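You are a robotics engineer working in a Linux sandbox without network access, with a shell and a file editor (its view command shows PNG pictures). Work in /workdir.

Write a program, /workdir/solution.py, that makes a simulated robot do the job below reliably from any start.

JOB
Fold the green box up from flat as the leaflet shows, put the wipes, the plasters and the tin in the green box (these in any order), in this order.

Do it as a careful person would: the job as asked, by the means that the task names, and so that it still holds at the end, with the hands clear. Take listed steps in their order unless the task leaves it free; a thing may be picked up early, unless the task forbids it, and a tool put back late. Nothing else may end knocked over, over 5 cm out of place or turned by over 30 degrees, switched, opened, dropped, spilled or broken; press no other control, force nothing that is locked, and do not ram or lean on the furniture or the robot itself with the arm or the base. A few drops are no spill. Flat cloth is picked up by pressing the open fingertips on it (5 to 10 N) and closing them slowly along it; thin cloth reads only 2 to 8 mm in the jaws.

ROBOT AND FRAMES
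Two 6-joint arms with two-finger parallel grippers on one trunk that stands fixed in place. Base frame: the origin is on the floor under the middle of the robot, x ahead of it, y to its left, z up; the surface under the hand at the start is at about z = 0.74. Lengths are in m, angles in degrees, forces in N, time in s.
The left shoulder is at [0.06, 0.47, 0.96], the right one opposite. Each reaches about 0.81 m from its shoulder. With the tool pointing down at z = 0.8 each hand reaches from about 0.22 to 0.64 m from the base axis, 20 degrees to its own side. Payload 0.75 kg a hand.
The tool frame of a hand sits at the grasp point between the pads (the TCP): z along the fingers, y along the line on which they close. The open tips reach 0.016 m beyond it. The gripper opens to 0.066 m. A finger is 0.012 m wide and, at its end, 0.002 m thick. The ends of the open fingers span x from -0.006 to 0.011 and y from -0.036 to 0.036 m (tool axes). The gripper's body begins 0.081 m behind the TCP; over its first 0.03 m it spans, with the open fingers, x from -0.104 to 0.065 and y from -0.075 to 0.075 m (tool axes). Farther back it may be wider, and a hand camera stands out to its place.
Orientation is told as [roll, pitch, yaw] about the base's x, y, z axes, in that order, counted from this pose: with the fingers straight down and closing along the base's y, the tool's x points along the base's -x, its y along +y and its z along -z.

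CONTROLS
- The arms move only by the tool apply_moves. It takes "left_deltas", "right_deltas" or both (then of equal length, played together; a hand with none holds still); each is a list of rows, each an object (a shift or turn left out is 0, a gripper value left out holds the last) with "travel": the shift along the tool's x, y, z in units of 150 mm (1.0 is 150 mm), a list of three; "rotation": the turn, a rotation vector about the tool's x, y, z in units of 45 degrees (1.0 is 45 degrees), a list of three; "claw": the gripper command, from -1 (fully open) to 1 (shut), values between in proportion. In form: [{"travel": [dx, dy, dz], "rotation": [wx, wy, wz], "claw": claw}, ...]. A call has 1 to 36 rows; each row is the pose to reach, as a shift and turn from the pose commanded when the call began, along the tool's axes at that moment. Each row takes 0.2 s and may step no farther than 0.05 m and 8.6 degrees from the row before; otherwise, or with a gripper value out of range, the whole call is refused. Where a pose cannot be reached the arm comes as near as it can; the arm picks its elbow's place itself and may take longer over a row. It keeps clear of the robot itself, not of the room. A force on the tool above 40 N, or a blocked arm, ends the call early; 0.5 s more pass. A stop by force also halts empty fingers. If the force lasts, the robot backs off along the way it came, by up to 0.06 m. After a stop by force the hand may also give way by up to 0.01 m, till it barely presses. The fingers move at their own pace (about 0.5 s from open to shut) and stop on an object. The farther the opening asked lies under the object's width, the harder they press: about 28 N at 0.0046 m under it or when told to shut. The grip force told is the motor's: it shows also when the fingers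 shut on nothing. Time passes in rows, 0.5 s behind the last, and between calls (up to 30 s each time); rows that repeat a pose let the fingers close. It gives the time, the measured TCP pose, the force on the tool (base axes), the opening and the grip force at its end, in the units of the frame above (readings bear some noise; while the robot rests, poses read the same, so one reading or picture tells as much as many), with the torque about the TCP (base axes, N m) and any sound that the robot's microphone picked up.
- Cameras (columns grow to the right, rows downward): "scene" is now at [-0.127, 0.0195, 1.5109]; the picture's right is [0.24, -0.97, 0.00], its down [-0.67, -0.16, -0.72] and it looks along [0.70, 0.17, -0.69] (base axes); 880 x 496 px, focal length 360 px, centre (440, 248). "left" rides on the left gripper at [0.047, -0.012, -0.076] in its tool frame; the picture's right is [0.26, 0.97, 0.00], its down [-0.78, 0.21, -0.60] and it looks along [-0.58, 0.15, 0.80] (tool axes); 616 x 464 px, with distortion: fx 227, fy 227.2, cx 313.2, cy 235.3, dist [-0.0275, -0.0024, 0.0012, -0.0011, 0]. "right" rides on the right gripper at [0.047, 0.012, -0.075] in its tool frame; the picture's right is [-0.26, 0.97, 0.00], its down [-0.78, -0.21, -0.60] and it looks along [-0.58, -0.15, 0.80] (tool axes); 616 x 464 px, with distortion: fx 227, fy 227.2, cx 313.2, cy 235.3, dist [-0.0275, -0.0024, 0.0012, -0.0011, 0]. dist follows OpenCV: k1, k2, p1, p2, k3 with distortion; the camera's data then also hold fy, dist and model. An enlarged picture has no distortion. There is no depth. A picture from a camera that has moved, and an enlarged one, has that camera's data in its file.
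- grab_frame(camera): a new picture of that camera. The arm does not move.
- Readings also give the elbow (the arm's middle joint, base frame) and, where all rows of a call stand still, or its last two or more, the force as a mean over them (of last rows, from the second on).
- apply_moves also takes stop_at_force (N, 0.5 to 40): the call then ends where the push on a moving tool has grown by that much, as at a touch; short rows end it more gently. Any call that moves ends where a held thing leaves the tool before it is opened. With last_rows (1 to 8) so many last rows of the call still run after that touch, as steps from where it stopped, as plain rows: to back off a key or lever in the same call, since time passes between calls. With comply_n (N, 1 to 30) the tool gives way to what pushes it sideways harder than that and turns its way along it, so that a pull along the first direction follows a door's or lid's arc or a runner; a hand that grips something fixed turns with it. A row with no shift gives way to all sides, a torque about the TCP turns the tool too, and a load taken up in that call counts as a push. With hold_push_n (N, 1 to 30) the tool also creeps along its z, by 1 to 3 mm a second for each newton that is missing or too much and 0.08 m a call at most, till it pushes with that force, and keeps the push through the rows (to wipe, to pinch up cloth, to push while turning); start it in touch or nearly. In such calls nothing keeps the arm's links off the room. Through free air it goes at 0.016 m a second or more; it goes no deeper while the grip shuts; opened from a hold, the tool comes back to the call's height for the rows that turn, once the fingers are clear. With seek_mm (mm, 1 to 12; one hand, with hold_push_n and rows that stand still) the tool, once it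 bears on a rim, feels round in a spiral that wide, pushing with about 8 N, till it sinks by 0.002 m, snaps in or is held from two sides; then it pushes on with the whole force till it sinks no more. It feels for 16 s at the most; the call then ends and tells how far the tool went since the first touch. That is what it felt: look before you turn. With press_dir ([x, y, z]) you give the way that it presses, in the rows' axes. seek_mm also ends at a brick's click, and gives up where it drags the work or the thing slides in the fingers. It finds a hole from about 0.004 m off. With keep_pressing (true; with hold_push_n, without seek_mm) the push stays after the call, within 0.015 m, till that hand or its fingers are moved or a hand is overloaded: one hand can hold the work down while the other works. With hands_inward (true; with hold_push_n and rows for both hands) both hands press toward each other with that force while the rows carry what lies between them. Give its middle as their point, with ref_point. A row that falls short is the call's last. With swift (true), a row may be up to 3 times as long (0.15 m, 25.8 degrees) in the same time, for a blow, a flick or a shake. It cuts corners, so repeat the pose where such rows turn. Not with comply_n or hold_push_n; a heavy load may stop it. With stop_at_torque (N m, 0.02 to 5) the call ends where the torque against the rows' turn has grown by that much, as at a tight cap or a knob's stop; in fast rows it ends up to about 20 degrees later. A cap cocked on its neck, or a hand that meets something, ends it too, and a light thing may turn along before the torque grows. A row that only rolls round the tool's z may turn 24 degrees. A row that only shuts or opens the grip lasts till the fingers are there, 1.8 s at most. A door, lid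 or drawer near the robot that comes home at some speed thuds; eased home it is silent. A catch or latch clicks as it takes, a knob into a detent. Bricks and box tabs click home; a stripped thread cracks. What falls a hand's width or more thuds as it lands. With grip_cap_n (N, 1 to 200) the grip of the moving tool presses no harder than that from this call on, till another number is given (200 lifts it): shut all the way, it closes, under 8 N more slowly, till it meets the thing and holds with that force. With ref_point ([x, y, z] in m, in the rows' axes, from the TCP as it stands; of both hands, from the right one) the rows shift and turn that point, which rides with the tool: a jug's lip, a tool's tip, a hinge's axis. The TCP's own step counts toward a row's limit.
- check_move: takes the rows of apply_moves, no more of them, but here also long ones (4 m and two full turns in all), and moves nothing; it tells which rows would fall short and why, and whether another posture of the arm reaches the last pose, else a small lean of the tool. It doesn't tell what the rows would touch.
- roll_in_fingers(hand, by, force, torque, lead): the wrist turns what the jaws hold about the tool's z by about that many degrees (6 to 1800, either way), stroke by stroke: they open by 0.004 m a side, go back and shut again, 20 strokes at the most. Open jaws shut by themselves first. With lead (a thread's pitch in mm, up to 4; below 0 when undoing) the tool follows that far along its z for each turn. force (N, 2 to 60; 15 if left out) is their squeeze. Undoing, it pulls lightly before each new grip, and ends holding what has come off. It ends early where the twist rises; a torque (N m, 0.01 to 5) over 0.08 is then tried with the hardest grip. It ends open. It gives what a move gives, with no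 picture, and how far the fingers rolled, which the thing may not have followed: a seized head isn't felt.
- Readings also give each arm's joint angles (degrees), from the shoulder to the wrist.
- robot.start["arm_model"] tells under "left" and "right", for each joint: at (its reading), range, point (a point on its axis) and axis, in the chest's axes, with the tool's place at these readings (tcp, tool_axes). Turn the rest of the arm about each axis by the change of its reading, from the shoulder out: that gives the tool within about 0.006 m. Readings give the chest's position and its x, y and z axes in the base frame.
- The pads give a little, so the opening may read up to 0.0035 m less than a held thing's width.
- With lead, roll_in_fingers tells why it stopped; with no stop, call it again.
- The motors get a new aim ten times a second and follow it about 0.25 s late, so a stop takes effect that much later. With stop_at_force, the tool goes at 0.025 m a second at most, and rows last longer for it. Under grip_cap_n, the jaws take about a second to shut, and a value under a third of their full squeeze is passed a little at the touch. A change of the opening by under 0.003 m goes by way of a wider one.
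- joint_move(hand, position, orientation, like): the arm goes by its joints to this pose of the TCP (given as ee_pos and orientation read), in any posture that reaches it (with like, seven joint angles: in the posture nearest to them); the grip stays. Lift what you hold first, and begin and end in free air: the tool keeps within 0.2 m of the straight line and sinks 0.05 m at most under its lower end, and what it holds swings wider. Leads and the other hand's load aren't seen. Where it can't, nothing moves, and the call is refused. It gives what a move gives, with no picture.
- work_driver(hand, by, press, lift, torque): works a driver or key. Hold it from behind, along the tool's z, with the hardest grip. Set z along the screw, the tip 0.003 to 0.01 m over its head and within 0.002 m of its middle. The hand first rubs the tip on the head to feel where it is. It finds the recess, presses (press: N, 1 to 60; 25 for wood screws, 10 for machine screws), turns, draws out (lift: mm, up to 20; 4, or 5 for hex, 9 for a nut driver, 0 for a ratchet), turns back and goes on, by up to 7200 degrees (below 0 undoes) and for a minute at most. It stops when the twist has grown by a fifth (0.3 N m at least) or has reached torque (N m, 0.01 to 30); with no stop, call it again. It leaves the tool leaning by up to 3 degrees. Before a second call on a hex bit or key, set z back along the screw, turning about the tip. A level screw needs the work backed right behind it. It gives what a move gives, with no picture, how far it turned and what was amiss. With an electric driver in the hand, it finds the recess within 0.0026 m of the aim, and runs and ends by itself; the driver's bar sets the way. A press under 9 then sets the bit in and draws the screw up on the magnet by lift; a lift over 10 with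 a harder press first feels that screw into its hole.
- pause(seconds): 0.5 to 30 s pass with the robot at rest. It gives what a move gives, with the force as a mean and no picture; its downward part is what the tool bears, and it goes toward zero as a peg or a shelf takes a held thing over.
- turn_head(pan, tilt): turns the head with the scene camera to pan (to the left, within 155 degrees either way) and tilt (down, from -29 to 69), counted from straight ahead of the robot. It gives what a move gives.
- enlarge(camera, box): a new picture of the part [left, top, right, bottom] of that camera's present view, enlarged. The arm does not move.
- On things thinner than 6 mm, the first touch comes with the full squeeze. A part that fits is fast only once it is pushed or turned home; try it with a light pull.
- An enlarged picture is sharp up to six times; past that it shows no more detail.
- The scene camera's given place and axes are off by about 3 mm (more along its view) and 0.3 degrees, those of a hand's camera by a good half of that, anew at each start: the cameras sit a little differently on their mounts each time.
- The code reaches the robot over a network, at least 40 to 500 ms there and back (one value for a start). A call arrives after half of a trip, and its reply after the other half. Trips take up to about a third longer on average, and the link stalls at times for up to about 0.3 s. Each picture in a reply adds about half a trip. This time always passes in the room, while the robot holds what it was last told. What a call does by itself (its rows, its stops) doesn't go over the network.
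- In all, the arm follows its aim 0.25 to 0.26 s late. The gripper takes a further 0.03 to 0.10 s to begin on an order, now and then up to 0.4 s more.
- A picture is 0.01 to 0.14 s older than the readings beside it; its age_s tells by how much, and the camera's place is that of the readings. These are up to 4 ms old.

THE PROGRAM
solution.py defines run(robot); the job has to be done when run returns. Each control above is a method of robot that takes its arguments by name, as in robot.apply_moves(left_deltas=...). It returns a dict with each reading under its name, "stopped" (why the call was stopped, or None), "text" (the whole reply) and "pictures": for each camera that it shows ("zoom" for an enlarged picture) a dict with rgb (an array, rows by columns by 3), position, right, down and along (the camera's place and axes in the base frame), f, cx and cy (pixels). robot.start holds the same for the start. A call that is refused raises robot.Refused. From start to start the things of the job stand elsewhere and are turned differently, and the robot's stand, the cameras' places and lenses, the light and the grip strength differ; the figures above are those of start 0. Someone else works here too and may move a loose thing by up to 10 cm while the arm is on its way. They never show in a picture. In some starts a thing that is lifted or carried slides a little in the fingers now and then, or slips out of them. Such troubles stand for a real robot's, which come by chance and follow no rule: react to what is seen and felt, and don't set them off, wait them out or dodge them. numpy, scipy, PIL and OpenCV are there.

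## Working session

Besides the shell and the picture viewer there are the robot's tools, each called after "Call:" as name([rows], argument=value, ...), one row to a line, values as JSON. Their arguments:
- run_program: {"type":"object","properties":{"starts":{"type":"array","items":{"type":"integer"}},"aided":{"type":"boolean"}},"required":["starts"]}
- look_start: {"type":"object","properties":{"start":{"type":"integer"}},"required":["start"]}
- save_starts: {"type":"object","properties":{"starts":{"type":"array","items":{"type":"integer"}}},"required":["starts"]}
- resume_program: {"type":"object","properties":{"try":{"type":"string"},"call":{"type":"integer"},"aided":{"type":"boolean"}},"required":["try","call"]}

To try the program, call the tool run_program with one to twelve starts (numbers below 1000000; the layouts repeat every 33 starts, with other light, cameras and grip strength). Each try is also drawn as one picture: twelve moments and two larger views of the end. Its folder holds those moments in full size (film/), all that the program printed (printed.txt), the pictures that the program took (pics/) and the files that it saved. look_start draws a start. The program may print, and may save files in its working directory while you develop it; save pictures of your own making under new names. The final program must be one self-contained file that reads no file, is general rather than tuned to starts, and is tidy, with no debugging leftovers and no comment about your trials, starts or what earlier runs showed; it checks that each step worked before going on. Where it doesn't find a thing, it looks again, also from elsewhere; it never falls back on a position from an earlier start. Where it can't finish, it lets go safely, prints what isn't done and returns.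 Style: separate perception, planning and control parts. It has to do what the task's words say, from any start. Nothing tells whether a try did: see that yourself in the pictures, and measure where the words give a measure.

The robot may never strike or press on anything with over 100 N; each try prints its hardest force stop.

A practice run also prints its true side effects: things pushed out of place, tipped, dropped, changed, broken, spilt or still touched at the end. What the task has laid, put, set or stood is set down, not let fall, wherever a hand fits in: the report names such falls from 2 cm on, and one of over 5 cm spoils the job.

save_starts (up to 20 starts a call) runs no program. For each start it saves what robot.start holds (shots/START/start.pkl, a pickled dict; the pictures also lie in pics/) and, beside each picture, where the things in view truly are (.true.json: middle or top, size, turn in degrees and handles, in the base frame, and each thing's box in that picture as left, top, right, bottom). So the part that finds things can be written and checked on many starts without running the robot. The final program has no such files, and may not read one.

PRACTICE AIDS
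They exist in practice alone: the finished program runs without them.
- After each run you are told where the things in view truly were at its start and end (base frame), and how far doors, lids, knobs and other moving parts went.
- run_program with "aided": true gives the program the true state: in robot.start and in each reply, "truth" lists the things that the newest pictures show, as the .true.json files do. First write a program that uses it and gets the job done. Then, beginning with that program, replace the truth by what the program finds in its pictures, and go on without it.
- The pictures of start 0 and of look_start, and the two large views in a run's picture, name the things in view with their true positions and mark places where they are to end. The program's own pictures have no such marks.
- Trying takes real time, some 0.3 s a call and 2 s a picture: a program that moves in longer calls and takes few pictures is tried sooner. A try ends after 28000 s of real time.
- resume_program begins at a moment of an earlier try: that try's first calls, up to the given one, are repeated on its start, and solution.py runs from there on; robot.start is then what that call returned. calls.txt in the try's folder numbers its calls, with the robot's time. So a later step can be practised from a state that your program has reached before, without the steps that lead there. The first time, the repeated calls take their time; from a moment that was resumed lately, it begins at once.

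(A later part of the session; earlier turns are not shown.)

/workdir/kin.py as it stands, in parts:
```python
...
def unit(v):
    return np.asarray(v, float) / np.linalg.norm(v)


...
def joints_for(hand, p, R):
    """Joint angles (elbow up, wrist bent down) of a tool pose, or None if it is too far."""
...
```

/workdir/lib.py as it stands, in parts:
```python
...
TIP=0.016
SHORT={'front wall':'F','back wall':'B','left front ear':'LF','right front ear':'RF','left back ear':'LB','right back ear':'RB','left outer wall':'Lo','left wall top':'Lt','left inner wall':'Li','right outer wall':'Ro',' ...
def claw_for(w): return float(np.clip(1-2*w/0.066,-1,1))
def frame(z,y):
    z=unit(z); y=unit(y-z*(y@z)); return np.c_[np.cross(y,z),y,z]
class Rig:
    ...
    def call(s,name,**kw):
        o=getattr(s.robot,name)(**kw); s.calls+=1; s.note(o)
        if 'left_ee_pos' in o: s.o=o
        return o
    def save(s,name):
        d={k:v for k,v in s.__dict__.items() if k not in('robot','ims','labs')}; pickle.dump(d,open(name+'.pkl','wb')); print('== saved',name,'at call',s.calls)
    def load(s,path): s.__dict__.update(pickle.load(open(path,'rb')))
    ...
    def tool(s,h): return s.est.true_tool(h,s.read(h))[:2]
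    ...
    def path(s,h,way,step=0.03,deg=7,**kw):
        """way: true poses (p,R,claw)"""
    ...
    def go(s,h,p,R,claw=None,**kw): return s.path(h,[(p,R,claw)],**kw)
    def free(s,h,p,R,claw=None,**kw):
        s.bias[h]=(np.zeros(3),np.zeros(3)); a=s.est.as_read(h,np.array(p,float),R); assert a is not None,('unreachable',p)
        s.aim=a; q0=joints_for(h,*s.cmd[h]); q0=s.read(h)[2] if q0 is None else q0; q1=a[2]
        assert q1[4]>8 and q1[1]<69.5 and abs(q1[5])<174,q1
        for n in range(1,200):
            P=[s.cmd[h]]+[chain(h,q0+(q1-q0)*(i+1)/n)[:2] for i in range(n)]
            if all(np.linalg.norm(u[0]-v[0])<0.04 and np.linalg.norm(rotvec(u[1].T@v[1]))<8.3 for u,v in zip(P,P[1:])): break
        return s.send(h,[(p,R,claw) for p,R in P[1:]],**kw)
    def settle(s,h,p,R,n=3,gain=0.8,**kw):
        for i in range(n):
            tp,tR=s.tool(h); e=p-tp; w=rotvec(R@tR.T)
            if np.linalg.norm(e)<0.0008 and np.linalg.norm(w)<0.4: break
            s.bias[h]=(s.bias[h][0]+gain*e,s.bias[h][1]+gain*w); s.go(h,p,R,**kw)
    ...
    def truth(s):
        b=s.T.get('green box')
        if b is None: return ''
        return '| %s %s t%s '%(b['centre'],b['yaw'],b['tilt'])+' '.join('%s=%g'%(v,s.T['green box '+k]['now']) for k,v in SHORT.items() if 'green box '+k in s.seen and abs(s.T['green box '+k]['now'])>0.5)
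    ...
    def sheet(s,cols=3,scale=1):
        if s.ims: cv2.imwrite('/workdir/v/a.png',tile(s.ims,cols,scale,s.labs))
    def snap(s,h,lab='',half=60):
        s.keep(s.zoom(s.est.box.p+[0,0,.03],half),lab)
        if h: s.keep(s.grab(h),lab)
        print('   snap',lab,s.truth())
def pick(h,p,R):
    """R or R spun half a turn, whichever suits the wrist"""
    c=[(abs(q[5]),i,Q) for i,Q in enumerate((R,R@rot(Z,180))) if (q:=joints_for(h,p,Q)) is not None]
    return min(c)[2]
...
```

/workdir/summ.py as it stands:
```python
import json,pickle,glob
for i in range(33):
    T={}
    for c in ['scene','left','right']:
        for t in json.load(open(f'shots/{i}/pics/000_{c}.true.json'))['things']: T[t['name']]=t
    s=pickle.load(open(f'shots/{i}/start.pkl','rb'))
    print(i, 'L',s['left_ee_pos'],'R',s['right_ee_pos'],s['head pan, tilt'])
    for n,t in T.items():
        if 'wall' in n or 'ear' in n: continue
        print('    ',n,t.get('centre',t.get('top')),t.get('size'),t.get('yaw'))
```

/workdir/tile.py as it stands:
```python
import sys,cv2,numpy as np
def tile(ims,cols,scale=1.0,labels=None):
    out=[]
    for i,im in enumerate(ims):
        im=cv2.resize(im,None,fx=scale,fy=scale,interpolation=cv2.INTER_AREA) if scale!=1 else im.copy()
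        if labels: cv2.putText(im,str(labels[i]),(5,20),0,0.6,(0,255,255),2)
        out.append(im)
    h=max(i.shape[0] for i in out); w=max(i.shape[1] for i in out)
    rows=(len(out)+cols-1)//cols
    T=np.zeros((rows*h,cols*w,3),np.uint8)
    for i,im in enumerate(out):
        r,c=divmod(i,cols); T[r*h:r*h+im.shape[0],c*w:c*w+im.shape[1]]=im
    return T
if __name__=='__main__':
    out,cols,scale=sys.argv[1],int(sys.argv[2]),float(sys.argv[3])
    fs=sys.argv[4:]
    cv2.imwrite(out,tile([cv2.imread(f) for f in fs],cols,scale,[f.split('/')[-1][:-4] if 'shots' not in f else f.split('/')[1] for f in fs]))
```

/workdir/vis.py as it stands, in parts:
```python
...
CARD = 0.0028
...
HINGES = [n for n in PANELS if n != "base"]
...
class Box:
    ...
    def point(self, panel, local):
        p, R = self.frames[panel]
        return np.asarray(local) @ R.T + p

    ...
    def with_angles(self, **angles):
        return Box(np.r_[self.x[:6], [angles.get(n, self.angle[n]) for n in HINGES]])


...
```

View /workdir/start0/pics/000_scene.png

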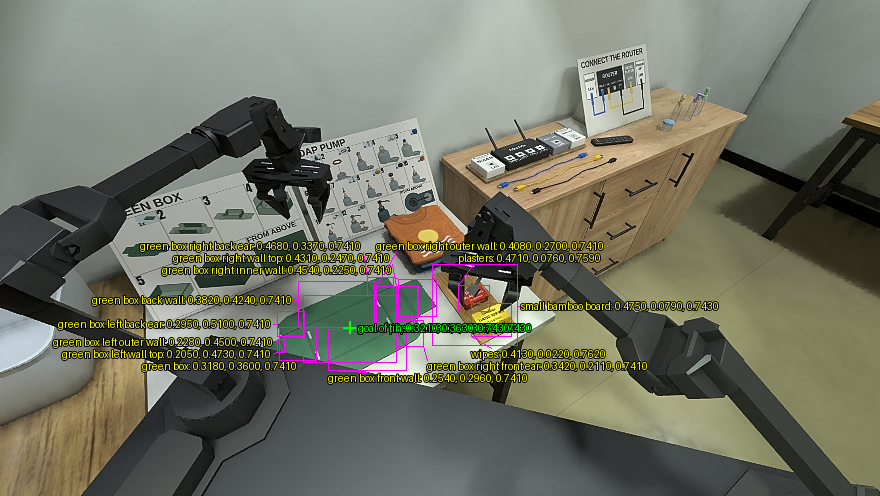

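```bash
cd /workdir && python summ.py | head -80; ls v runs; cat runs/012_start9/printed.txt | cut -c1-300 | tail -30
```

```text
0 L [0.3448, 0.4094, 1.0774] R [0.2851, 0.0408, 0.9881] [13.7, 43.7]
     green box [0.318, 0.36, 0.741] [0.196, 0.123, 0.003] -45.0
     wipes [0.413, 0.022, 0.762] [0.086, 0.046, 0.03] -51.0
     green box inside [0.321, 0.363, 0.743] [0.152, 0.096] -45.0
     plasters [0.471, 0.076, 0.759] [0.07, 0.042, 0.024] -48.0
     tin [0.53, 0.13, 0.761] [0.05, 0.05, 0.028] -47.0
     small bamboo board [0.475, 0.079, 0.743] [0.11, 0.25, 0.007] -47.0
1 L [0.4244, 0.34, 1.0477] R [0.3508, -0.0355, 0.989] [4.5, 48.5]
     green box [0.261, 0.209, 0.741] [0.196, 0.123, 0.003] -53.0
     wipes [0.376, -0.088, 0.762] [0.086, 0.046, 0.03] -48.0
     green box inside [0.264, 0.212, 0.743] [0.152, 0.096] -53.0
     plasters [0.432, -0.031, 0.759] [0.07, 0.042, 0.024] -45.0
     tin [0.489, 0.026, 0.761] [0.05, 0.05, 0.028] -45.0
     small bamboo board [0.436, -0.027, 0.743] [0.11, 0.25, 0.007] -45.0
     orange t-shirt [0.614, 0.145, 0.792] None None
     soap pump leaflet [0.736, 0.365, 0.873] [0.42, 0.193, 0.265] -45.0
2 L [0.4027, 0.2742, 1.0514] R [0.2736, -0.0919, 1.0568] [5.6, 55.3]
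     green box [0.281, 0.187, 0.741] [0.196, 0.123, 0.003] -63.0
     wipes [0.522, -0.015, 0.762] [0.086, 0.046, 0.03] 139.0
     green box inside [0.284, 0.188, 0.743] [0.152, 0.096] -63.0
     plasters [0.474, -0.079, 0.759] [0.07, 0.042, 0.024] 143.0
     tin [0.426, -0.143, 0.761] [0.05, 0.05, 0.028] 143.0
     orange t-shirt [0.614, 0.145, 0.792] None None
     small bamboo board [0.471, -0.083, 0.743] [0.11, 0.25, 0.007] 143.0
3 L [0.3368, 0.2479, 1.1093] R [0.3483, -0.0539, 0.9892] [10.9, 52.3]
     green box [0.263, 0.208, 0.741] [0.196, 0.123, 0.003] -67.0
     wipes [0.457, -0.091, 0.762] [0.086, 0.046, 0.03] -46.0
     green box inside [0.266, 0.21, 0.743] [0.152, 0.096] -67.0
     plasters [0.511, -0.032, 0.759] [0.07, 0.042, 0.024] -43.0
     tin [0.565, 0.027, 0.761] [0.05, 0.05, 0.028] -42.0
     small bamboo board [0.514, -0.028, 0.743] [0.11, 0.25, 0.007] -42.0
4 L [0.3043, 0.18, 1.0717] R [0.3469, -0.0594, 0.9889] [14.9, 63.8]
     green box [0.316, 0.185, 0.741] [0.196, 0.123, 0.003] -75.0
     wipes [0.42, -0.117, 0.762] [0.086, 0.046, 0.03] -45.0
     green box inside [0.32, 0.186, 0.743] [0.152, 0.096] -75.0
     plasters [0.474, -0.057, 0.759] [0.07, 0.042, 0.024] -42.0
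     tin [0.527, 0.003, 0.761] [0.05, 0.05, 0.028] -42.0
     small bamboo board [0.477, -0.053, 0.743] [0.11, 0.25, 0.007] -42.0
5 L [0.4006, 0.2831, 1.0114] R [0.3461, -0.0635, 0.9893] [-8.8, 61.2]
     green box [0.307, 0.175, 0.741] [0.196, 0.123, 0.003] -82.0
     wipes [0.439, -0.076, 0.762] [0.086, 0.046, 0.03] -51.0
     green box inside [0.311, 0.176, 0.743] [0.152, 0.096] -82.0
     plasters [0.498, -0.022, 0.759] [0.07, 0.042, 0.024] -48.0
     tin [0.557, 0.032, 0.761] [0.05, 0.05, 0.028] -48.0
     small bamboo board [0.502, -0.019, 0.743] [0.11, 0.25, 0.007] -48.0
6 L [0.3405, 0.0914, 0.9896] R [0.2966, -0.1922, 1.094] [-3.0, 50.2]
     green box [0.51, 0.05, 0.741] [0.196, 0.123, 0.003] -92.0
     wipes [0.353, -0.259, 0.762] [0.086, 0.046, 0.03] -96.0
     green box inside [0.514, 0.049, 0.743] [0.152, 0.096] -92.0
     plasters [0.433, -0.262, 0.759] [0.07, 0.042, 0.024] -93.0
     tin [0.513, -0.266, 0.761] [0.05, 0.05, 0.028] -92.0
7 L [0.3511, 0.0204, 0.9888] R [0.3389, -0.3189, 1.1186] [4.0, 51.5]
     green box [0.375, 0.041, 0.741] [0.196, 0.123, 0.003] -65.0
     wipes [0.259, -0.303, 0.762] [0.086, 0.046, 0.03] -85.0
     green box inside [0.378, 0.043, 0.743] [0.152, 0.096] -65.0
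     plasters [0.339, -0.292, 0.759] [0.07, 0.042, 0.024] -82.0
     tin [0.418, -0.28, 0.761] [0.05, 0.05, 0.028] -82.0
8 L [0.3628, 0.2857, 1.0736] R [0.3469, -0.0649, 1.0295] [21.0, 48.5]
     green box [0.286, 0.255, 0.741] [0.196, 0.123, 0.003] -63.0
     wipes [0.436, -0.078, 0.762] [0.086, 0.046, 0.03] -53.0
     green box inside [0.29, 0.257, 0.743] [0.152, 0.096] -63.0
     plasters [0.497, -0.026, 0.759] [0.07, 0.042, 0.024] -50.0
     tin [0.558, 0.025, 0.761] [0.05, 0.05, 0.028] -50.0
     small bamboo board [0.5, -0.023, 0.743] [0.11, 0.25, 0.007] -50.0
9 L [0.3046, 0.1802, 1.0655] R [0.3352, -0.1097, 1.0474] [-3.1, 47.3]
     green box [0.352, 0.179, 0.741] [0.196, 0.123, 0.003] -60.0
     wipes [0.447, -0.154, 0.762] [0.086, 0.046, 0.03] -46.0
     green box inside [0.356, 0.181, 0.743] [0.152, 0.096] -60.0
     plasters [0.501, -0.095, 0.759] [0.07, 0.042, 0.024] -42.0
     tin [0.555, -0.036, 0.761] [0.05, 0.05, 0.028] -42.0
     small bamboo board [0.504, -0.091, 0.743] [0.11, 0.25, 0.007] -42.0
10 L [0.2869, -0.0173, 0.9885] R [0.305, -0.3665, 1.0734] [-6.5, 65.4]
     green box [0.378, -0.051, 0.741] [0.196, 0.123, 0.003] -125.0
     wipes [0.214, -0.338, 0.762] [0.086, 0.046, 0.03] -89.0
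     green box inside [0.381, -0.053, 0.743] [0.152, 0.096] -125.0
     plasters [0.294, -0.331, 0.759] [0.07, 0.042, 0.024] -86.0
     tin [0.374, -0.325, 0.761] [0.05, 0.05, 0.028] -85.0
     small bamboo board [0.299, -0.331, 0.743] [0.11, 0.25, 0.007] -85.0
11 L [0.2973, 0.1915, 1.1167] R [0.2855, -0.0372, 1.0502] [24.2, 50.4]
     green box [0.269, 0.182, 0.741] [0.196, 0.123, 0.003] -65.0
runs:
003_start6
004_start6
005_start6
006_start15
006_start9
007_start15
008_start15
009_start9
010_start9
011_start9
012_start9

v:
a.png
b.png
0.1/60.4/12 6.4/59.7/11 10.7/60.1/10 14.9/59.9/10
released 0.1
back 0.1 | [0.352, 0.179, 0.741] -60.0 t0 
0.1/60.6/12 6.9/60.0/11 11/60.1/11 15.1/59.7/10 19.4/59.4/12 22.3/55.1/12 4.4/40.5/0
released 4.5
back 4.8 | [0.352, 0.18, 0.741] -61.0 t0 F=4.8
4.8/59.0/11 11.2/59.0/10 15.5/58.8/10 19.7/58.3/12 23.9/56.5/10 27.5/56.8/9 30.9/55.0/12 35.1/55.0/12 39.3/55.0/12 43/55.1/11 47.1/55.1/12
   snap top | [0.352, 0.179, 0.741] -61.0 t0 F=47.3
released 20.2
back 20.2 | [0.352, 0.181, 0.742] -61.0 t0 F=20.2
20.2/56.3/0 27/52.7/10 31.3/52.1/11 34.7/50.9/12 38.9/50.7/10 43.1/50.3/11 47.3/50.0/12 51.6/50.0/12 55.8/50.1/11 60/50.0/10 64.1/49.8/11 68.6/49.4/12 72.8/48.9/11
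   snap top | [0.351, 0.179, 0.741] -61.0 t0 F=72.9
released 37.3
back 37.2 | [0.351, 0.181, 0.742] -61.0 t0 F=37.2
37.2/55.5/0 46.3/42.0/3 51.3/41.3/1 55.4/41.2/0
   snap top | [0.349, 0.179, 0.741] -61.0 t0 F=55.5
86 t 103.8 l tip [-27.5 -88.3   9.3] err [ 2.8 -1.1 -1.3] [-0.9 -0.  -0.1] F [-1.7, 1.6, 4.4] w 0.0602 0.0 stopped in row 1 (left hand): the force on the tool passed its limit at 40 N (the readings are from after the stop); the commanded pose is now the measured one [('stops so far', '1, the hardest
released 37.3
back 37.3 | [0.349, 0.181, 0.742] -61.0 t0 F=37.3
== saved end at call 88
```

View /workdir/v/a.png

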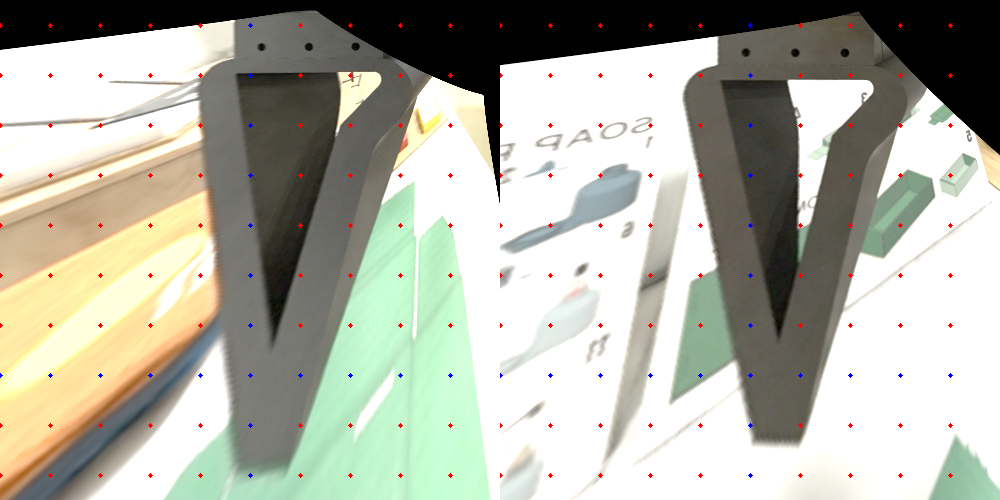

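```bash
cd /workdir && ls runs/012_start9 runs/012_start9/pics runs/003_start6/pics | head -60; python - <<'E'
import json,glob
f=sorted(glob.glob('shots/9/pics/*scene*.true.json'))
print(f)
d=json.load(open(f[0]))
for t in (d if isinstance(d,list) else d.get('things',d)):
    print(t)
E
```

```text
runs/003_start6/pics:
000_left.json
000_left.png
000_right.json
000_right.png
000_scene.json
000_scene.png
003_scene.json
003_scene.png
004_zoom.json
004_zoom.png
005_zoom.json
005_zoom.png
006_zoom.json
006_zoom.png
007_zoom.json
007_zoom.png
008_zoom.json
008_zoom.png
009_zoom.json
009_zoom.png

runs/012_start9:
calls.txt
end.pkl
film
film.png
pics
printed.txt
solution.py

runs/012_start9/pics:
029_left.json
029_left.png
068_zoom.json
068_zoom.png
069_left.json
069_left.png
091_zoom.json
091_zoom.png
092_left.json
092_left.png
103_zoom.json
103_zoom.png
104_left.json
104_left.png
['shots/9/pics/000_scene.true.json']
{'name': 'green box', 'centre': [0.352, 0.179, 0.741], 'size': [0.196, 0.123, 0.003], 'yaw': -60.0, 'tilt': 0, 'foot_top_z': [0.74, 0.743], 'box': [304, 285, 400, 362]}
{'name': 'wipes', 'centre': [0.447, -0.154, 0.762], 'size': [0.086, 0.046, 0.03], 'yaw': -46.0, 'tilt': 0, 'foot_top_z': [0.747, 0.777], 'box': [467, 261, 503, 297]}
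{'name': 'green box inside', 'top': [0.356, 0.181, 0.743], 'size': [0.152, 0.096], 'yaw': -60.0}
{'name': 'plasters', 'centre': [0.501, -0.095, 0.759], 'size': [0.07, 0.042, 0.024], 'yaw': -42.0, 'tilt': 0, 'foot_top_z': [0.747, 0.771], 'box': [446, 251, 474, 278]}
{'name': 'tin', 'centre': [0.555, -0.036, 0.761], 'size': [0.05, 0.05, 0.028], 'yaw': -42.0, 'tilt': 0, 'foot_top_z': [0.747, 0.775], 'box': [428, 240, 446, 259]}
{'name': 'green box front wall', 'centre': [0.273, 0.134, 0.741], 'moves': 'turns', 'axis': [-0.5, 0.87, 0.0], 'pivot': [0.299, 0.148, 0.741], 'now': 0.0, 'shut_open': [90.0, 0.0], 'box': [323, 321, 411, 374]}
{'name': 'green box right front ear', 'centre': [0.335, 0.028, 0.741], 'handles': [[0.35, 0.011, 0.741]], 'moves': 'turns', 'axis': [-0.87, -0.5, 0.0], 'pivot': [0.32, 0.051, 0.741], 'now': 0.0, 'shut_open': [90.0, 0.0], 'box': [400, 311, 428, 338]}
{'name': 'green box left outer wall', 'centre': [0.289, 0.289, 0.741], 'moves': 'turns', 'axis': [0.87, 0.5, 0.0], 'pivot': [0.303, 0.264, 0.741], 'now': 0.0, 'shut_open': [90.0, 0.0], 'box': [279, 320, 322, 376]}
{'name': 'green box left front ear', 'centre': [0.214, 0.24, 0.741], 'handles': [[0.207, 0.262, 0.741]], 'moves': 'turns', 'axis': [0.87, 0.5, 0.0], 'pivot': [0.226, 0.216, 0.741], 'now': 0.0, 'shut_open': [90.0, 0.0], 'box': [299, 362, 329, 376]}
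{'name': 'green box right inner wall', 'centre': [0.447, 0.012, 0.741], 'handles': [[0.458, -0.006, 0.741]], 'moves': 'turns', 'axis': [-0.87, -0.5, 0.0], 'pivot': [0.433, 0.037, 0.741], 'now': 0.0, 'shut_open': [90.0, 0.0], 'box': [400, 267, 441, 307]}
{'name': 'green box back wall', 'centre': [0.431, 0.224, 0.741], 'moves': 'turns', 'axis': [0.5, -0.87, 0.0], 'pivot': [0.406, 0.209, 0.741], 'now': 0.0, 'shut_open': [90.0, 0.0], 'box': [298, 271, 377, 320]}
{'name': 'small bamboo board', 'centre': [0.504, -0.091, 0.743], 'size': [0.11, 0.25, 0.007], 'yaw': -42.0, 'tilt': 0, 'foot_top_z': [0.74, 0.747], 'box': [411, 235, 508, 305]}
{'name': 'green box left wall top', 'centre': [0.273, 0.317, 0.741], 'moves': 'turns', 'axis': [0.87, 0.5, 0.0], 'pivot': [0.275, 0.314, 0.741], 'now': 0.0, 'shut_open': [90.0, 0.0], 'box': [277, 333, 295, 376]}
{'name': 'green box right wall top', 'centre': [0.431, 0.04, 0.741], 'moves': 'turns', 'axis': [-0.87, -0.5, 0.0], 'pivot': [0.43, 0.043, 0.741], 'now': 0.0, 'shut_open': [90.0, 0.0], 'box': [398, 276, 423, 308]}
{'name': 'green box right outer wall', 'centre': [0.415, 0.068, 0.741], 'moves': 'turns', 'axis': [-0.87, -0.5, 0.0], 'pivot': [0.401, 0.093, 0.741], 'now': 0.0, 'shut_open': [90.0, 0.0], 'box': [378, 275, 422, 320]}
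{'name': 'green box left back ear', 'centre': [0.369, 0.329, 0.741], 'handles': [[0.355, 0.346, 0.741]], 'moves': 'turns', 'axis': [0.87, 0.5, 0.0], 'pivot': [0.384, 0.306, 0.741], 'now': 0.0, 'shut_open': [90.0, 0.0], 'box': [276, 303, 304, 330]}
```

```bash
cd /workdir && python tile.py v/a.png 2 0.8 runs/003_start6/pics/00[4-9]_zoom.png
```

```text
(no output)
```

View /workdir/v/a.png

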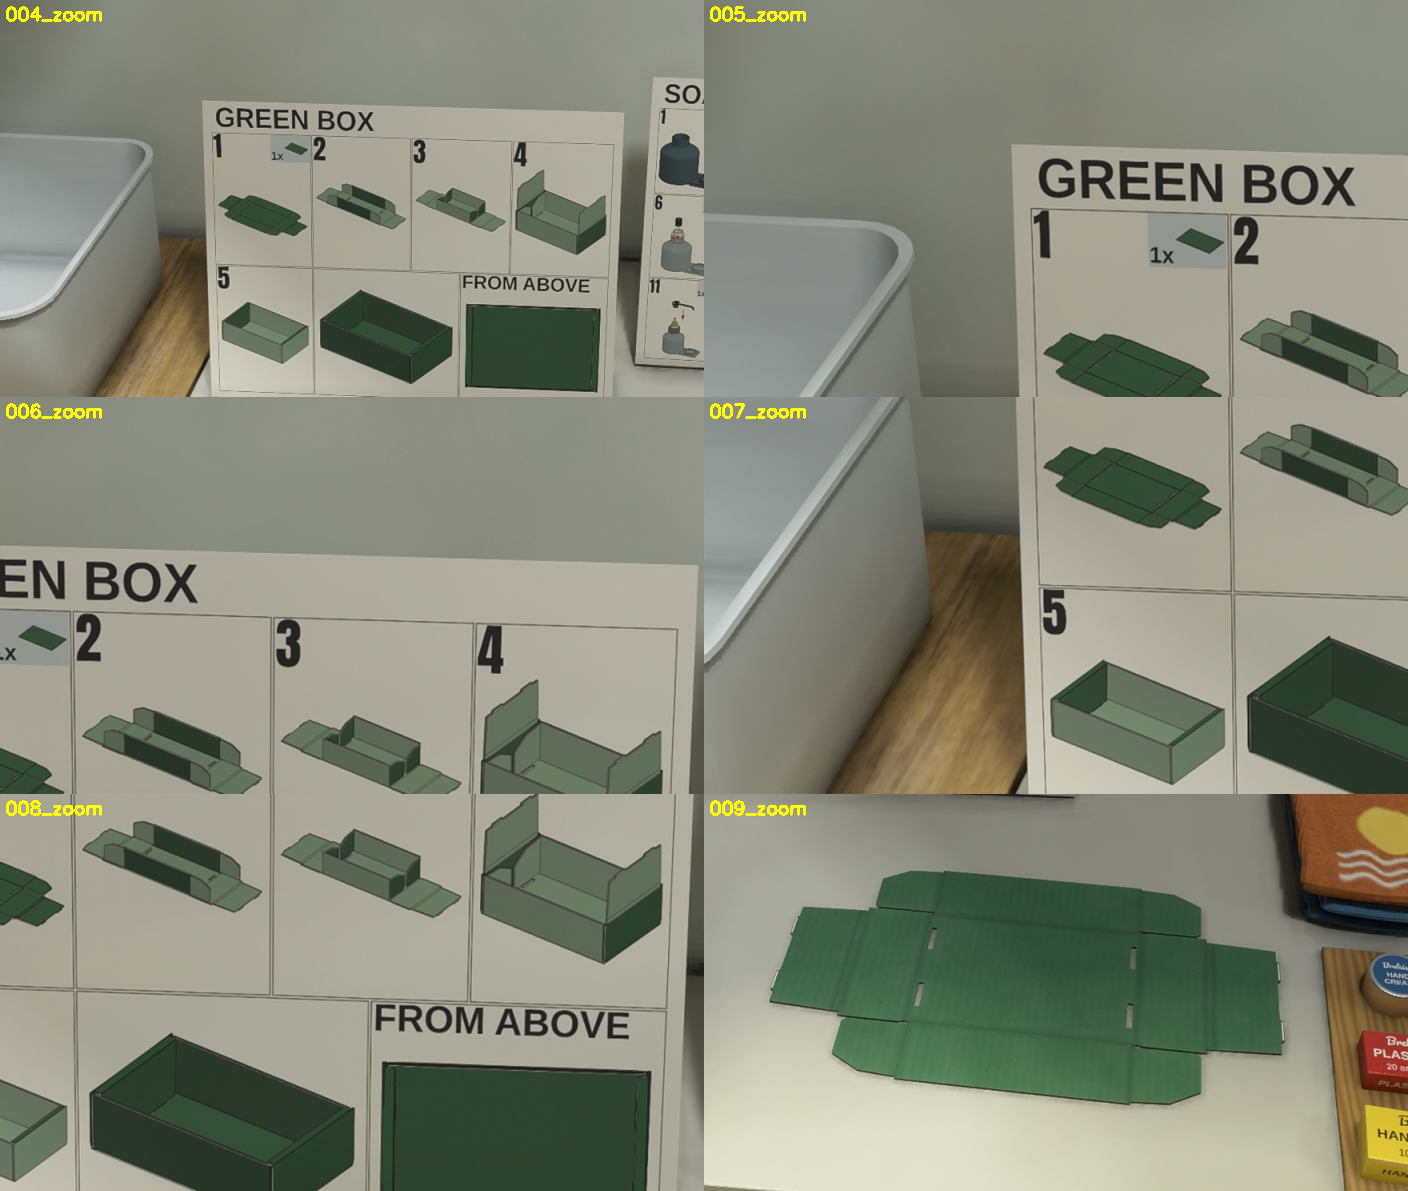

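```bash
cd /workdir && cat >> lib.py <<'E'

class Jaw:
    """Anchor finger A and pushing finger B in the plane across a crease. O on crease at floor level, u outward."""
    def __init__(s,g,h,O,u,flip=None,pitch=0):
        s.g,s.h,s.O,s.u=g,h,np.array(O),unit(u); s.axis=np.cross(s.u,Z)
        R=frame(-Z,s.u); s.R=pick(h,s.O,R) if flip is None else (R@rot(Z,180) if flip else R)
        s.R=rot(s.u,pitch)@s.R
    def pose(s,D,roll,w,press):
        Q=rot(s.axis,roll); R=Q@s.R
        return s.O-s.u*D+Q@s.u*w/2-R[:,2]*TIP-R[:,0]*0.004-Z*press,R
    def run(s,way,**kw):
        return s.g.path(s.h,[(*s.pose(*a),claw_for(a[2])) for a in way],**kw)
def truth_box(g):
    b=g.T['green box']; x=g.est.x
    x[0:2]=b['centre'][:2]; x[5]=b['yaw']
    for k,v in SHORT.items():
        if 'green box '+k in g.T: x[6+HINGES.index(v)]=g.T['green box '+k]['now']
    return g.est.box
def ang(g,n):
    return g.T['green box '+[k for k,v in SHORT.items() if v==n][0]]['now']
def lerp(a,b,n): return [tuple(np.array(a)+(np.array(b)-np.array(a))*(i+1)/n) for i in range(n)]
E
cat > solution.py <<'E'
import os,sys
sys.path.insert(0,"/workdir")
from lib import *
def run(robot):
    g=Rig(robot); h='left'; g.load('/workdir/runs/012_start9/end.pkl')
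    g.call('pause',seconds=0.5); g.snap(h,'start')
    b=truth_box(g)
    J=Jaw(g,h,b.point('base',[0,-0.0615,CARD/2]),-b.R[:,1])
    d=0.005
    def log(): return '%g/%.1f/%.0f/%.0f'%(ang(g,'F'),g.o['left_gripper_width']*1000,g.o['left_grip_force'],g.o['left_wrist_force'][2])
    for D,keys in ((0.012,[(0,0.04),(10,0.025),(20,0.016),(30,0.014),(38,0.013)]),(0.04,[(10,0.05),(25,0.042),(35,0.035),(35,0.028),(35,0.022),(35,0.018)])):
        p,R=g.tool(h); g.go(h,p+Z*0.06,R,claw=-1,quiet=True)
        g.go(h,*J.pose(D,0,0.066,-0.06),claw=-1,quiet=True)
        g.go(h,*J.pose(D,0,0.066,-0.006),quiet=True); g.settle(h,*J.pose(D,0,0.066,-0.006),quiet=True)
        cur=(D,2,0.066,d); J.run([cur],grip_cap_n=20); L=[log()]
        for r,w in keys:
            nxt=(D,r,w,d); J.run(lerp(cur,nxt,5),quiet=True); cur=nxt; L.append(log())
        print(' '.join(L)); g.snap(h,'top')
        J.run(lerp(cur,(D,20,0.04,0.002),4)+lerp((D,20,0.04,0.002),(D,0,0.066,-0.002),4)); g.snap(h,'rest')
    g.call('pause',seconds=20); print(g.truth())
    g.save('end')
    g.sheet(4,0.6)
E
```

```text
(no output)
```

Call:
resume_program(try="012_start9", call=88, aided=true)

```text
start 9: the program ran to its end; ended at 174 s after 39 calls; force stops 2, the hardest at 40 N; side effects: gift front is still touched; picture: runs/013_start9/film.png
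truly, at the start (base frame, m): green box middle [0.352, 0.179, 0.741], turned -60.0 degrees; wipes middle [0.447, -0.154, 0.762], turned -46.0 degrees; green box inside top [0.356, 0.181, 0.743], turned -60.0 degrees; plasters middle [0.501, -0.095, 0.759], turned -42.0 degrees; tin middle [0.555, -0.036, 0.761], turned -42.0 degrees; green box front wall middle [0.273, 0.134, 0.741], turned to 0.0 degrees (shut 90.0, open 0.0); green box right front ear middle [0.335, 0.028, 0.741], turned to 0.0 degrees (shut 90.0, open 0.0); green box left outer wall middle [0.289, 0.289, 0.741], turned to 0.0 degrees (shut 90.0, open 0.0); green box left front ear middle [0.214, 0.24, 0.741], turned to 0.0 degrees (shut 90.0, open 0.0); green box right inner wall middle [0.447, 0.012, 0.741], turned to 0.0 degrees (shut 90.0, open 0.0); green box back wall middle [0.431, 0.224, 0.741], turned to 0.0 degrees (shut 90.0, open 0.0); small bamboo board middle [0.504, -0.091, 0.743], turned -42.0 degrees; green box left wall top middle [0.273, 0.317, 0.741], turned to 0.0 degrees (shut 90.0, open 0.0); green box right wall top middle [0.431, 0.04, 0.741], turned to 0.0 degrees (shut 90.0, open 0.0); green box right outer wall middle [0.415, 0.068, 0.741], turned to 0.0 degrees (shut 90.0, open 0.0); green box left back ear middle [0.369, 0.329, 0.741], turned to 0.0 degrees (shut 90.0, open 0.0)
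truly, at the end (base frame, m): green box middle [0.377, 0.188, 0.741], turned -61.0 degrees; wipes middle [0.447, -0.154, 0.762], turned -46.0 degrees; green box inside top [0.38, 0.189, 0.743], turned -61.0 degrees; plasters middle [0.501, -0.095, 0.759], turned -42.0 degrees; tin middle [0.555, -0.036, 0.761], turned -42.0 degrees; green box front wall middle [0.316, 0.153, 0.769], turned to 72.8 degrees (shut 90.0, open 0.0); green box left front ear middle [0.256, 0.26, 0.768], turned to 0.0 degrees (shut 90.0, open 0.0); green box right front ear middle [0.376, 0.047, 0.768], turned to 0.3 degrees (shut 90.0, open 0.0); green box left outer wall middle [0.314, 0.299, 0.742], turned to 0.4 degrees (shut 90.0, open 0.0); green box right outer wall middle [0.439, 0.076, 0.742], turned to 0.1 degrees (shut 90.0, open 0.0); green box back wall middle [0.456, 0.232, 0.742], turned to 0.4 degrees (shut 90.0, open 0.0); green box left wall top middle [0.299, 0.327, 0.742], turned to -0.0 degrees (shut 90.0, open 0.0); green box right wall top middle [0.455, 0.048, 0.742], turned to -0.1 degrees (shut 90.0, open 0.0); green box left back ear middle [0.395, 0.338, 0.742], turned to 0.3 degrees (shut 90.0, open 0.0); green box right back ear middle [0.514, 0.124, 0.742], turned to 0.2 degrees (shut 90.0, open 0.0); green box left inner wall middle [0.283, 0.355, 0.742], turned to -0.1 degrees (shut 90.0, open 0.0)
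truly, parts that move: green box front wall turns from 90 (shut) to 0 (open) degrees: 0 at the start, 0 to 121.4 on the way, 72.8 at the end; green box right front ear turns from 90 (shut) to 0 (open) degrees: 0 at the start, 0 to 0.3 on the way, 0.3 at the end; green box left outer wall turns from 90 (shut) to 0 (open) degrees: 0 at the start, 0 to 0.5 on the way, 0.4 at the end; green box left front ear turns from 90 (shut) to 0 (open) degrees: 0 at the start, 0 to 0 on the way, 0 at the end; green box right inner wall turns from 90 (shut) to 0 (open) degrees: 0 at the start, -0.1 to 0 on the way, -0.1 at the end; green box back wall turns from 90 (shut) to 0 (open) degrees: 0 at the start, 0 to 0.5 on the way, 0.4 at the end; green box left wall top turns from 90 (shut) to 0 (open) degrees: 0 at the start, 0 to 0 on the way, -0 at the end; green box right wall top turns from 90 (shut) to 0 (open) degrees: 0 at the start, -0.2 to 0 on the way, -0.1 at the end
   snap start | [0.349, 0.181, 0.742] -61.0 t0 F=37.3
98 t 115.6 l tip [  3.6 -83.1   3.3] err [-0.8 -0.1  4.3] [0.3 0.1 0.3] F [-4.7, 5.7, 16.6] w 0.0655 0.0  [('stops so far', '1, the hardest at 40 N')] | [0.349, 0.181, 0.741] -61.0 t0 F=37.3
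37.3/65.5/0/17 48.9/40.6/1/14 71.8/25.5/1/9 93.7/13.3/1/7 104.9/13.2/0/14 111.9/12.9/0/10
   snap top | [0.353, 0.18, 0.741] -62.0 t0 F=112.1
106 t 129.1 l tip [  8.7 -80.3   2.7] err [ 4.4 -3.  -2.1] [-0.3  0.2  0.3] F [0.8, -2.1, -1.3] w 0.0658 0.1  [('stops so far', '1, the hardest at 40 N')] | [0.361, 0.183, 0.741] -61.0 t0 F=60.3
   snap rest | [0.361, 0.183, 0.741] -61.0 t0 F=60.3
115 t 137.2 l tip [  2.  -56.8   2.6] err [-3.3  0.5  3.6] [ 0.7 -0.4 -0. ] F [-5.3, 4.9, 18.6] w 0.0656 0.1  [('stops so far', '1, the hardest at 40 N')] | [0.361, 0.183, 0.741] -61.0 t0 F=60.3
60.3/65.6/0/19 70.7/50.0/0/18 92.3/41.2/0/16 106.7/34.0/0/16 112.6/27.3/0/16 117.5/21.2/0/13 121.4/18.3/1/16
   snap top | [0.361, 0.182, 0.741] -61.0 t0 F=121.4
124 t 152.5 l tip [  6.1 -44.8  12.6] err [17.9  5.3  7.3] [-12.   20.2  -0.2] F [-2.1, 0.6, 0.7] w 0.0425 0.3 stopped in row 5 (left hand): the force on the tool passed its limit at 40 N (the readings are from after the stop); the commanded pose is now the measured one [('stops so far', '2, the hardest at 40 N'), ('stopped in row 5 (left hand)', 'the force on the tool passed its limit at 40 N (the readings are from after the stop); the commanded pose is now the measured one')] | [0.373, 0.186, 0.742] -61.0 t0 F=77
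   snap rest | [0.376, 0.187, 0.741] -61.0 t0 F=73.4
| [0.377, 0.188, 0.741] -61.0 t0 F=72.8
== saved end at call 127
```

View /workdir/v/a.png

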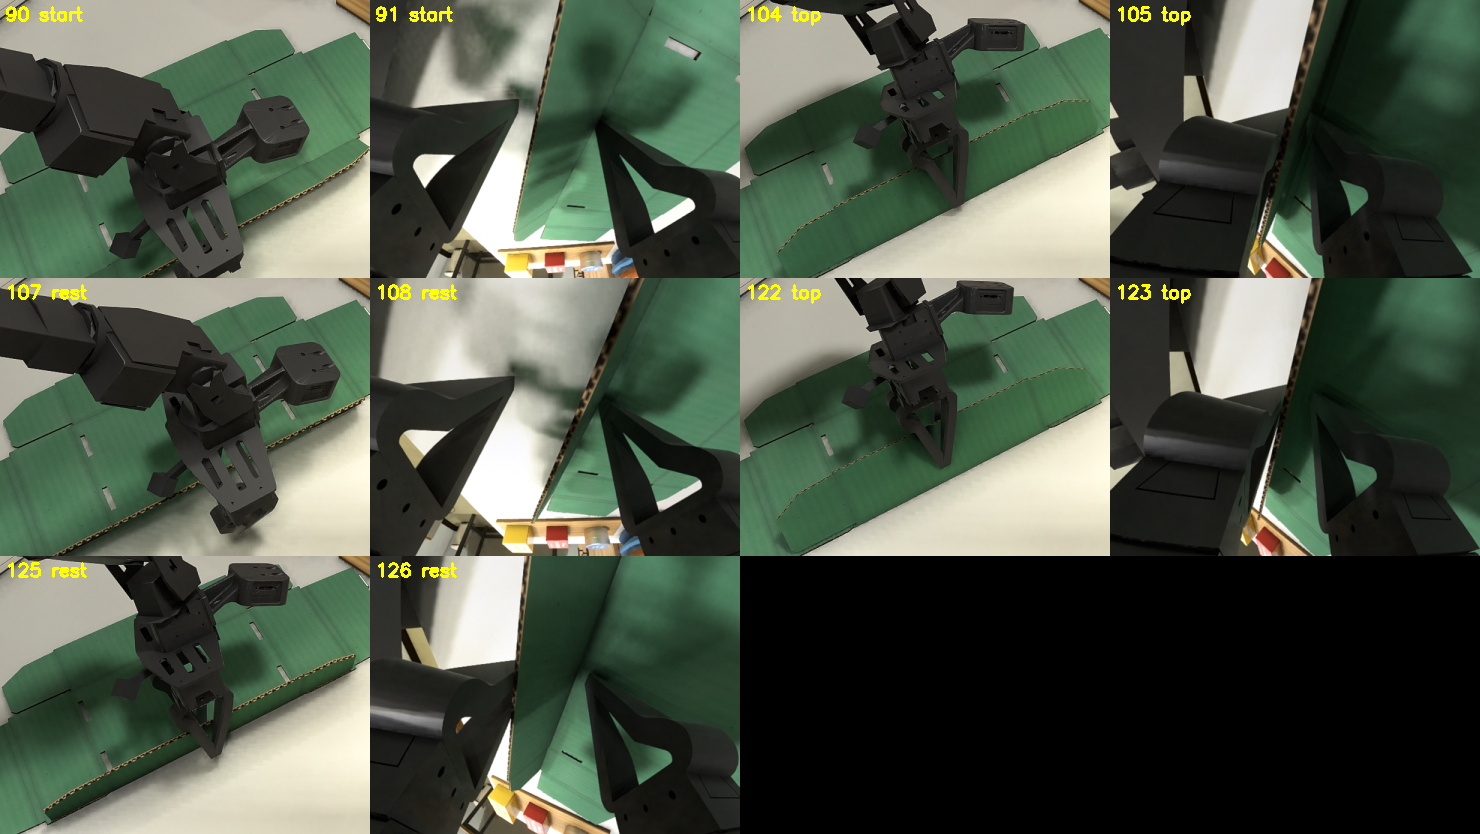

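```bash
cd /workdir
cat > ex.py <<'E'
from lib import *
H='left'
def lg(g,*ns): return '/'.join('%g'%ang(g,n) for n in ns)+'|%.1f/%.0f/%.0f'%(g.o['left_gripper_width']*1000,g.o['left_grip_force'],g.o['left_wrist_force'][2])
def up(g,dz=0.08,claw=None):
    p,R=g.tool(H); g.go(H,p+Z*dz,R,claw=claw,quiet=True)
def wall_jaw(g,n,s=0.0):
    b=truth_box(g); sy=-1 if n=='F' else 1
    return Jaw(g,H,b.point('base',[s,0.0615*sy,CARD/2]),b.R[:,1]*sy)
def approach(g,p,R,claw=-1,back=0.07):
    g.free(H,p-R[:,2]*back,R,claw=claw,quiet=True); g.go(H,p,R,quiet=True); g.settle(H,p,R,quiet=True)
def pinch_roll(g,J,n,top,first,D=0.002,d=0.006,cap=12,r0=-2.5,w=0.060):
    if first: approach(g,*J.pose(D,r0,0.066,-0.005))
    else: g.go(H,*J.pose(D,r0,0.066,-0.004),quiet=True)
    g.go(H,*J.pose(D,r0,0.066,d),quiet=True)
    g.go(H,*J.pose(D,r0,w,d),claw=claw_for(0.04),grip_cap_n=cap,quiet=True); L=[lg(g,n)]
    for a in range(8,top+1,8):
        g.path(H,[(*J.pose(D,x,g.o['left_gripper_width'],d),None) for x in (a-6,a-4,a-2,a)],quiet=True); L.append(lg(g,n))
        if g.o['left_grip_force']<1: break
    w=g.o['left_gripper_width']
    g.path(H,[(*J.pose(D,a,w,-0.002),None),(*J.pose(D,a,0.066,-0.004),-1),(*J.pose(D,a,0.066,-0.004),-1)],quiet=True)
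    print('pinch',' '.join(L),'->',ang(g,n))
def close_up(g,J,n,D=0.008,d=0.004,top=30):
    g.go(H,*J.pose(D,0,0.066,-0.004),quiet=True); g.go(H,*J.pose(D,1,0.066,d),quiet=True)
    way=lerp((D,1,0.066,d),(D,5,0.03,d),8)+lerp((D,5,0.03,d),(D,top,0.008,d),8)
    ws=[0.066]+[a[2] for a in way]; way.append(way[-1])
    g.path(H,[(*J.pose(*a),claw_for(w)) for a,w in zip(way,ws)],quiet=True,grip_cap_n=20); L=lg(g,n)
    way=lerp((D,top,0.008,-0.003),(D,0,0.045,-0.005),6); ws=[0.008]+[a[2] for a in way]; way.append(way[-1])
    g.path(H,[(*J.pose(D,top,0.008,-0.003),None)]+[(*J.pose(*a),claw_for(w)) for a,w in zip(way,ws)],quiet=True)
    print('close',L,'->',ang(g,n),g.truth())
def grasp_pose(b,n,local,down,flip=None,**angles):
    b=b.with_angles(**angles); p,R=b.frames[n]
    Q=frame(R@np.array(down,float),R[:,2])
    if flip: Q=Q@rot(Z,180)
    return b.point(n,local)-Q[:,0]*0.004,Q
def best_flip(poses):
    c=[]
    for f in (0,1):
        qs=[joints_for(H,p,R@rot(Z,180*f)) for p,R in poses]
        if any(q is None for q in qs): c.append(999); continue
        qs=np.array(qs); c.append(np.abs(qs[:,5]).max()+(500 if np.abs(np.diff(qs[:,5])).max()>180 else 0))
    return int(np.argmin(c))
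def overbend(g,n,top,r=0.055):
    b=truth_box(g); sy=-1 if n=='F' else 1; a0=ang(g,n)
    P=lambda a,f=0:grasp_pose(b,n,[0,sy*(0.0615+r),0],[0,-sy,0],f,**{n:a})
    f=best_flip([P(a) for a in (a0,90,top)])
    approach(g,*P(a0,f),claw=claw_for(0.03),back=0.05)
    g.go(H,*P(a0,f),claw=1,grip_cap_n=200,quiet=True); L=[lg(g,n)]
    for a in np.linspace(a0,top,4)[1:]:
        g.path(H,[(*P(x,f),None) for x in np.linspace(a-(top-a0)/3,a,6)[1:]],quiet=True); L.append(lg(g,n))
    g.snap(H,'over')
    rest=(top-22)*2/3
    g.path(H,[(*P(x,f),None) for x in np.linspace(top,rest,10)[1:]],quiet=True); L.append(lg(g,n))
    p,R=P(rest,f); g.go(H,p,R,claw=claw_for(0.03),quiet=True); g.go(H,p-R[:,2]*0.05,R,quiet=True)
    print('over',' '.join(L),'->',g.truth())
E
cat > solution.py <<'E'
import os,sys
sys.path.insert(0,"/workdir")
from ex import *
def run(robot):
    g=Rig(robot); g.load('/workdir/runs/009_start9/cal.pkl')
    try:
        for n in 'FB':
            g.snap(None,'start')
            J=wall_jaw(g,n); first=True
            for k in range(4):
                if ang(g,n)>33: break
                pinch_roll(g,J,n,48 if n=='F' else 40,first,w=0.06 if ang(g,n)<10 else 0.056); first=False
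            close_up(g,J,n); up(g)
            g.snap(None,'mid')
            g.save('mid'+n)
        for n in 'FB':
            overbend(g,n,140)
        g.snap(H,'end')
        g.save('end')
    finally: g.sheet(4,0.6)
E
```

```text
(no output)
```

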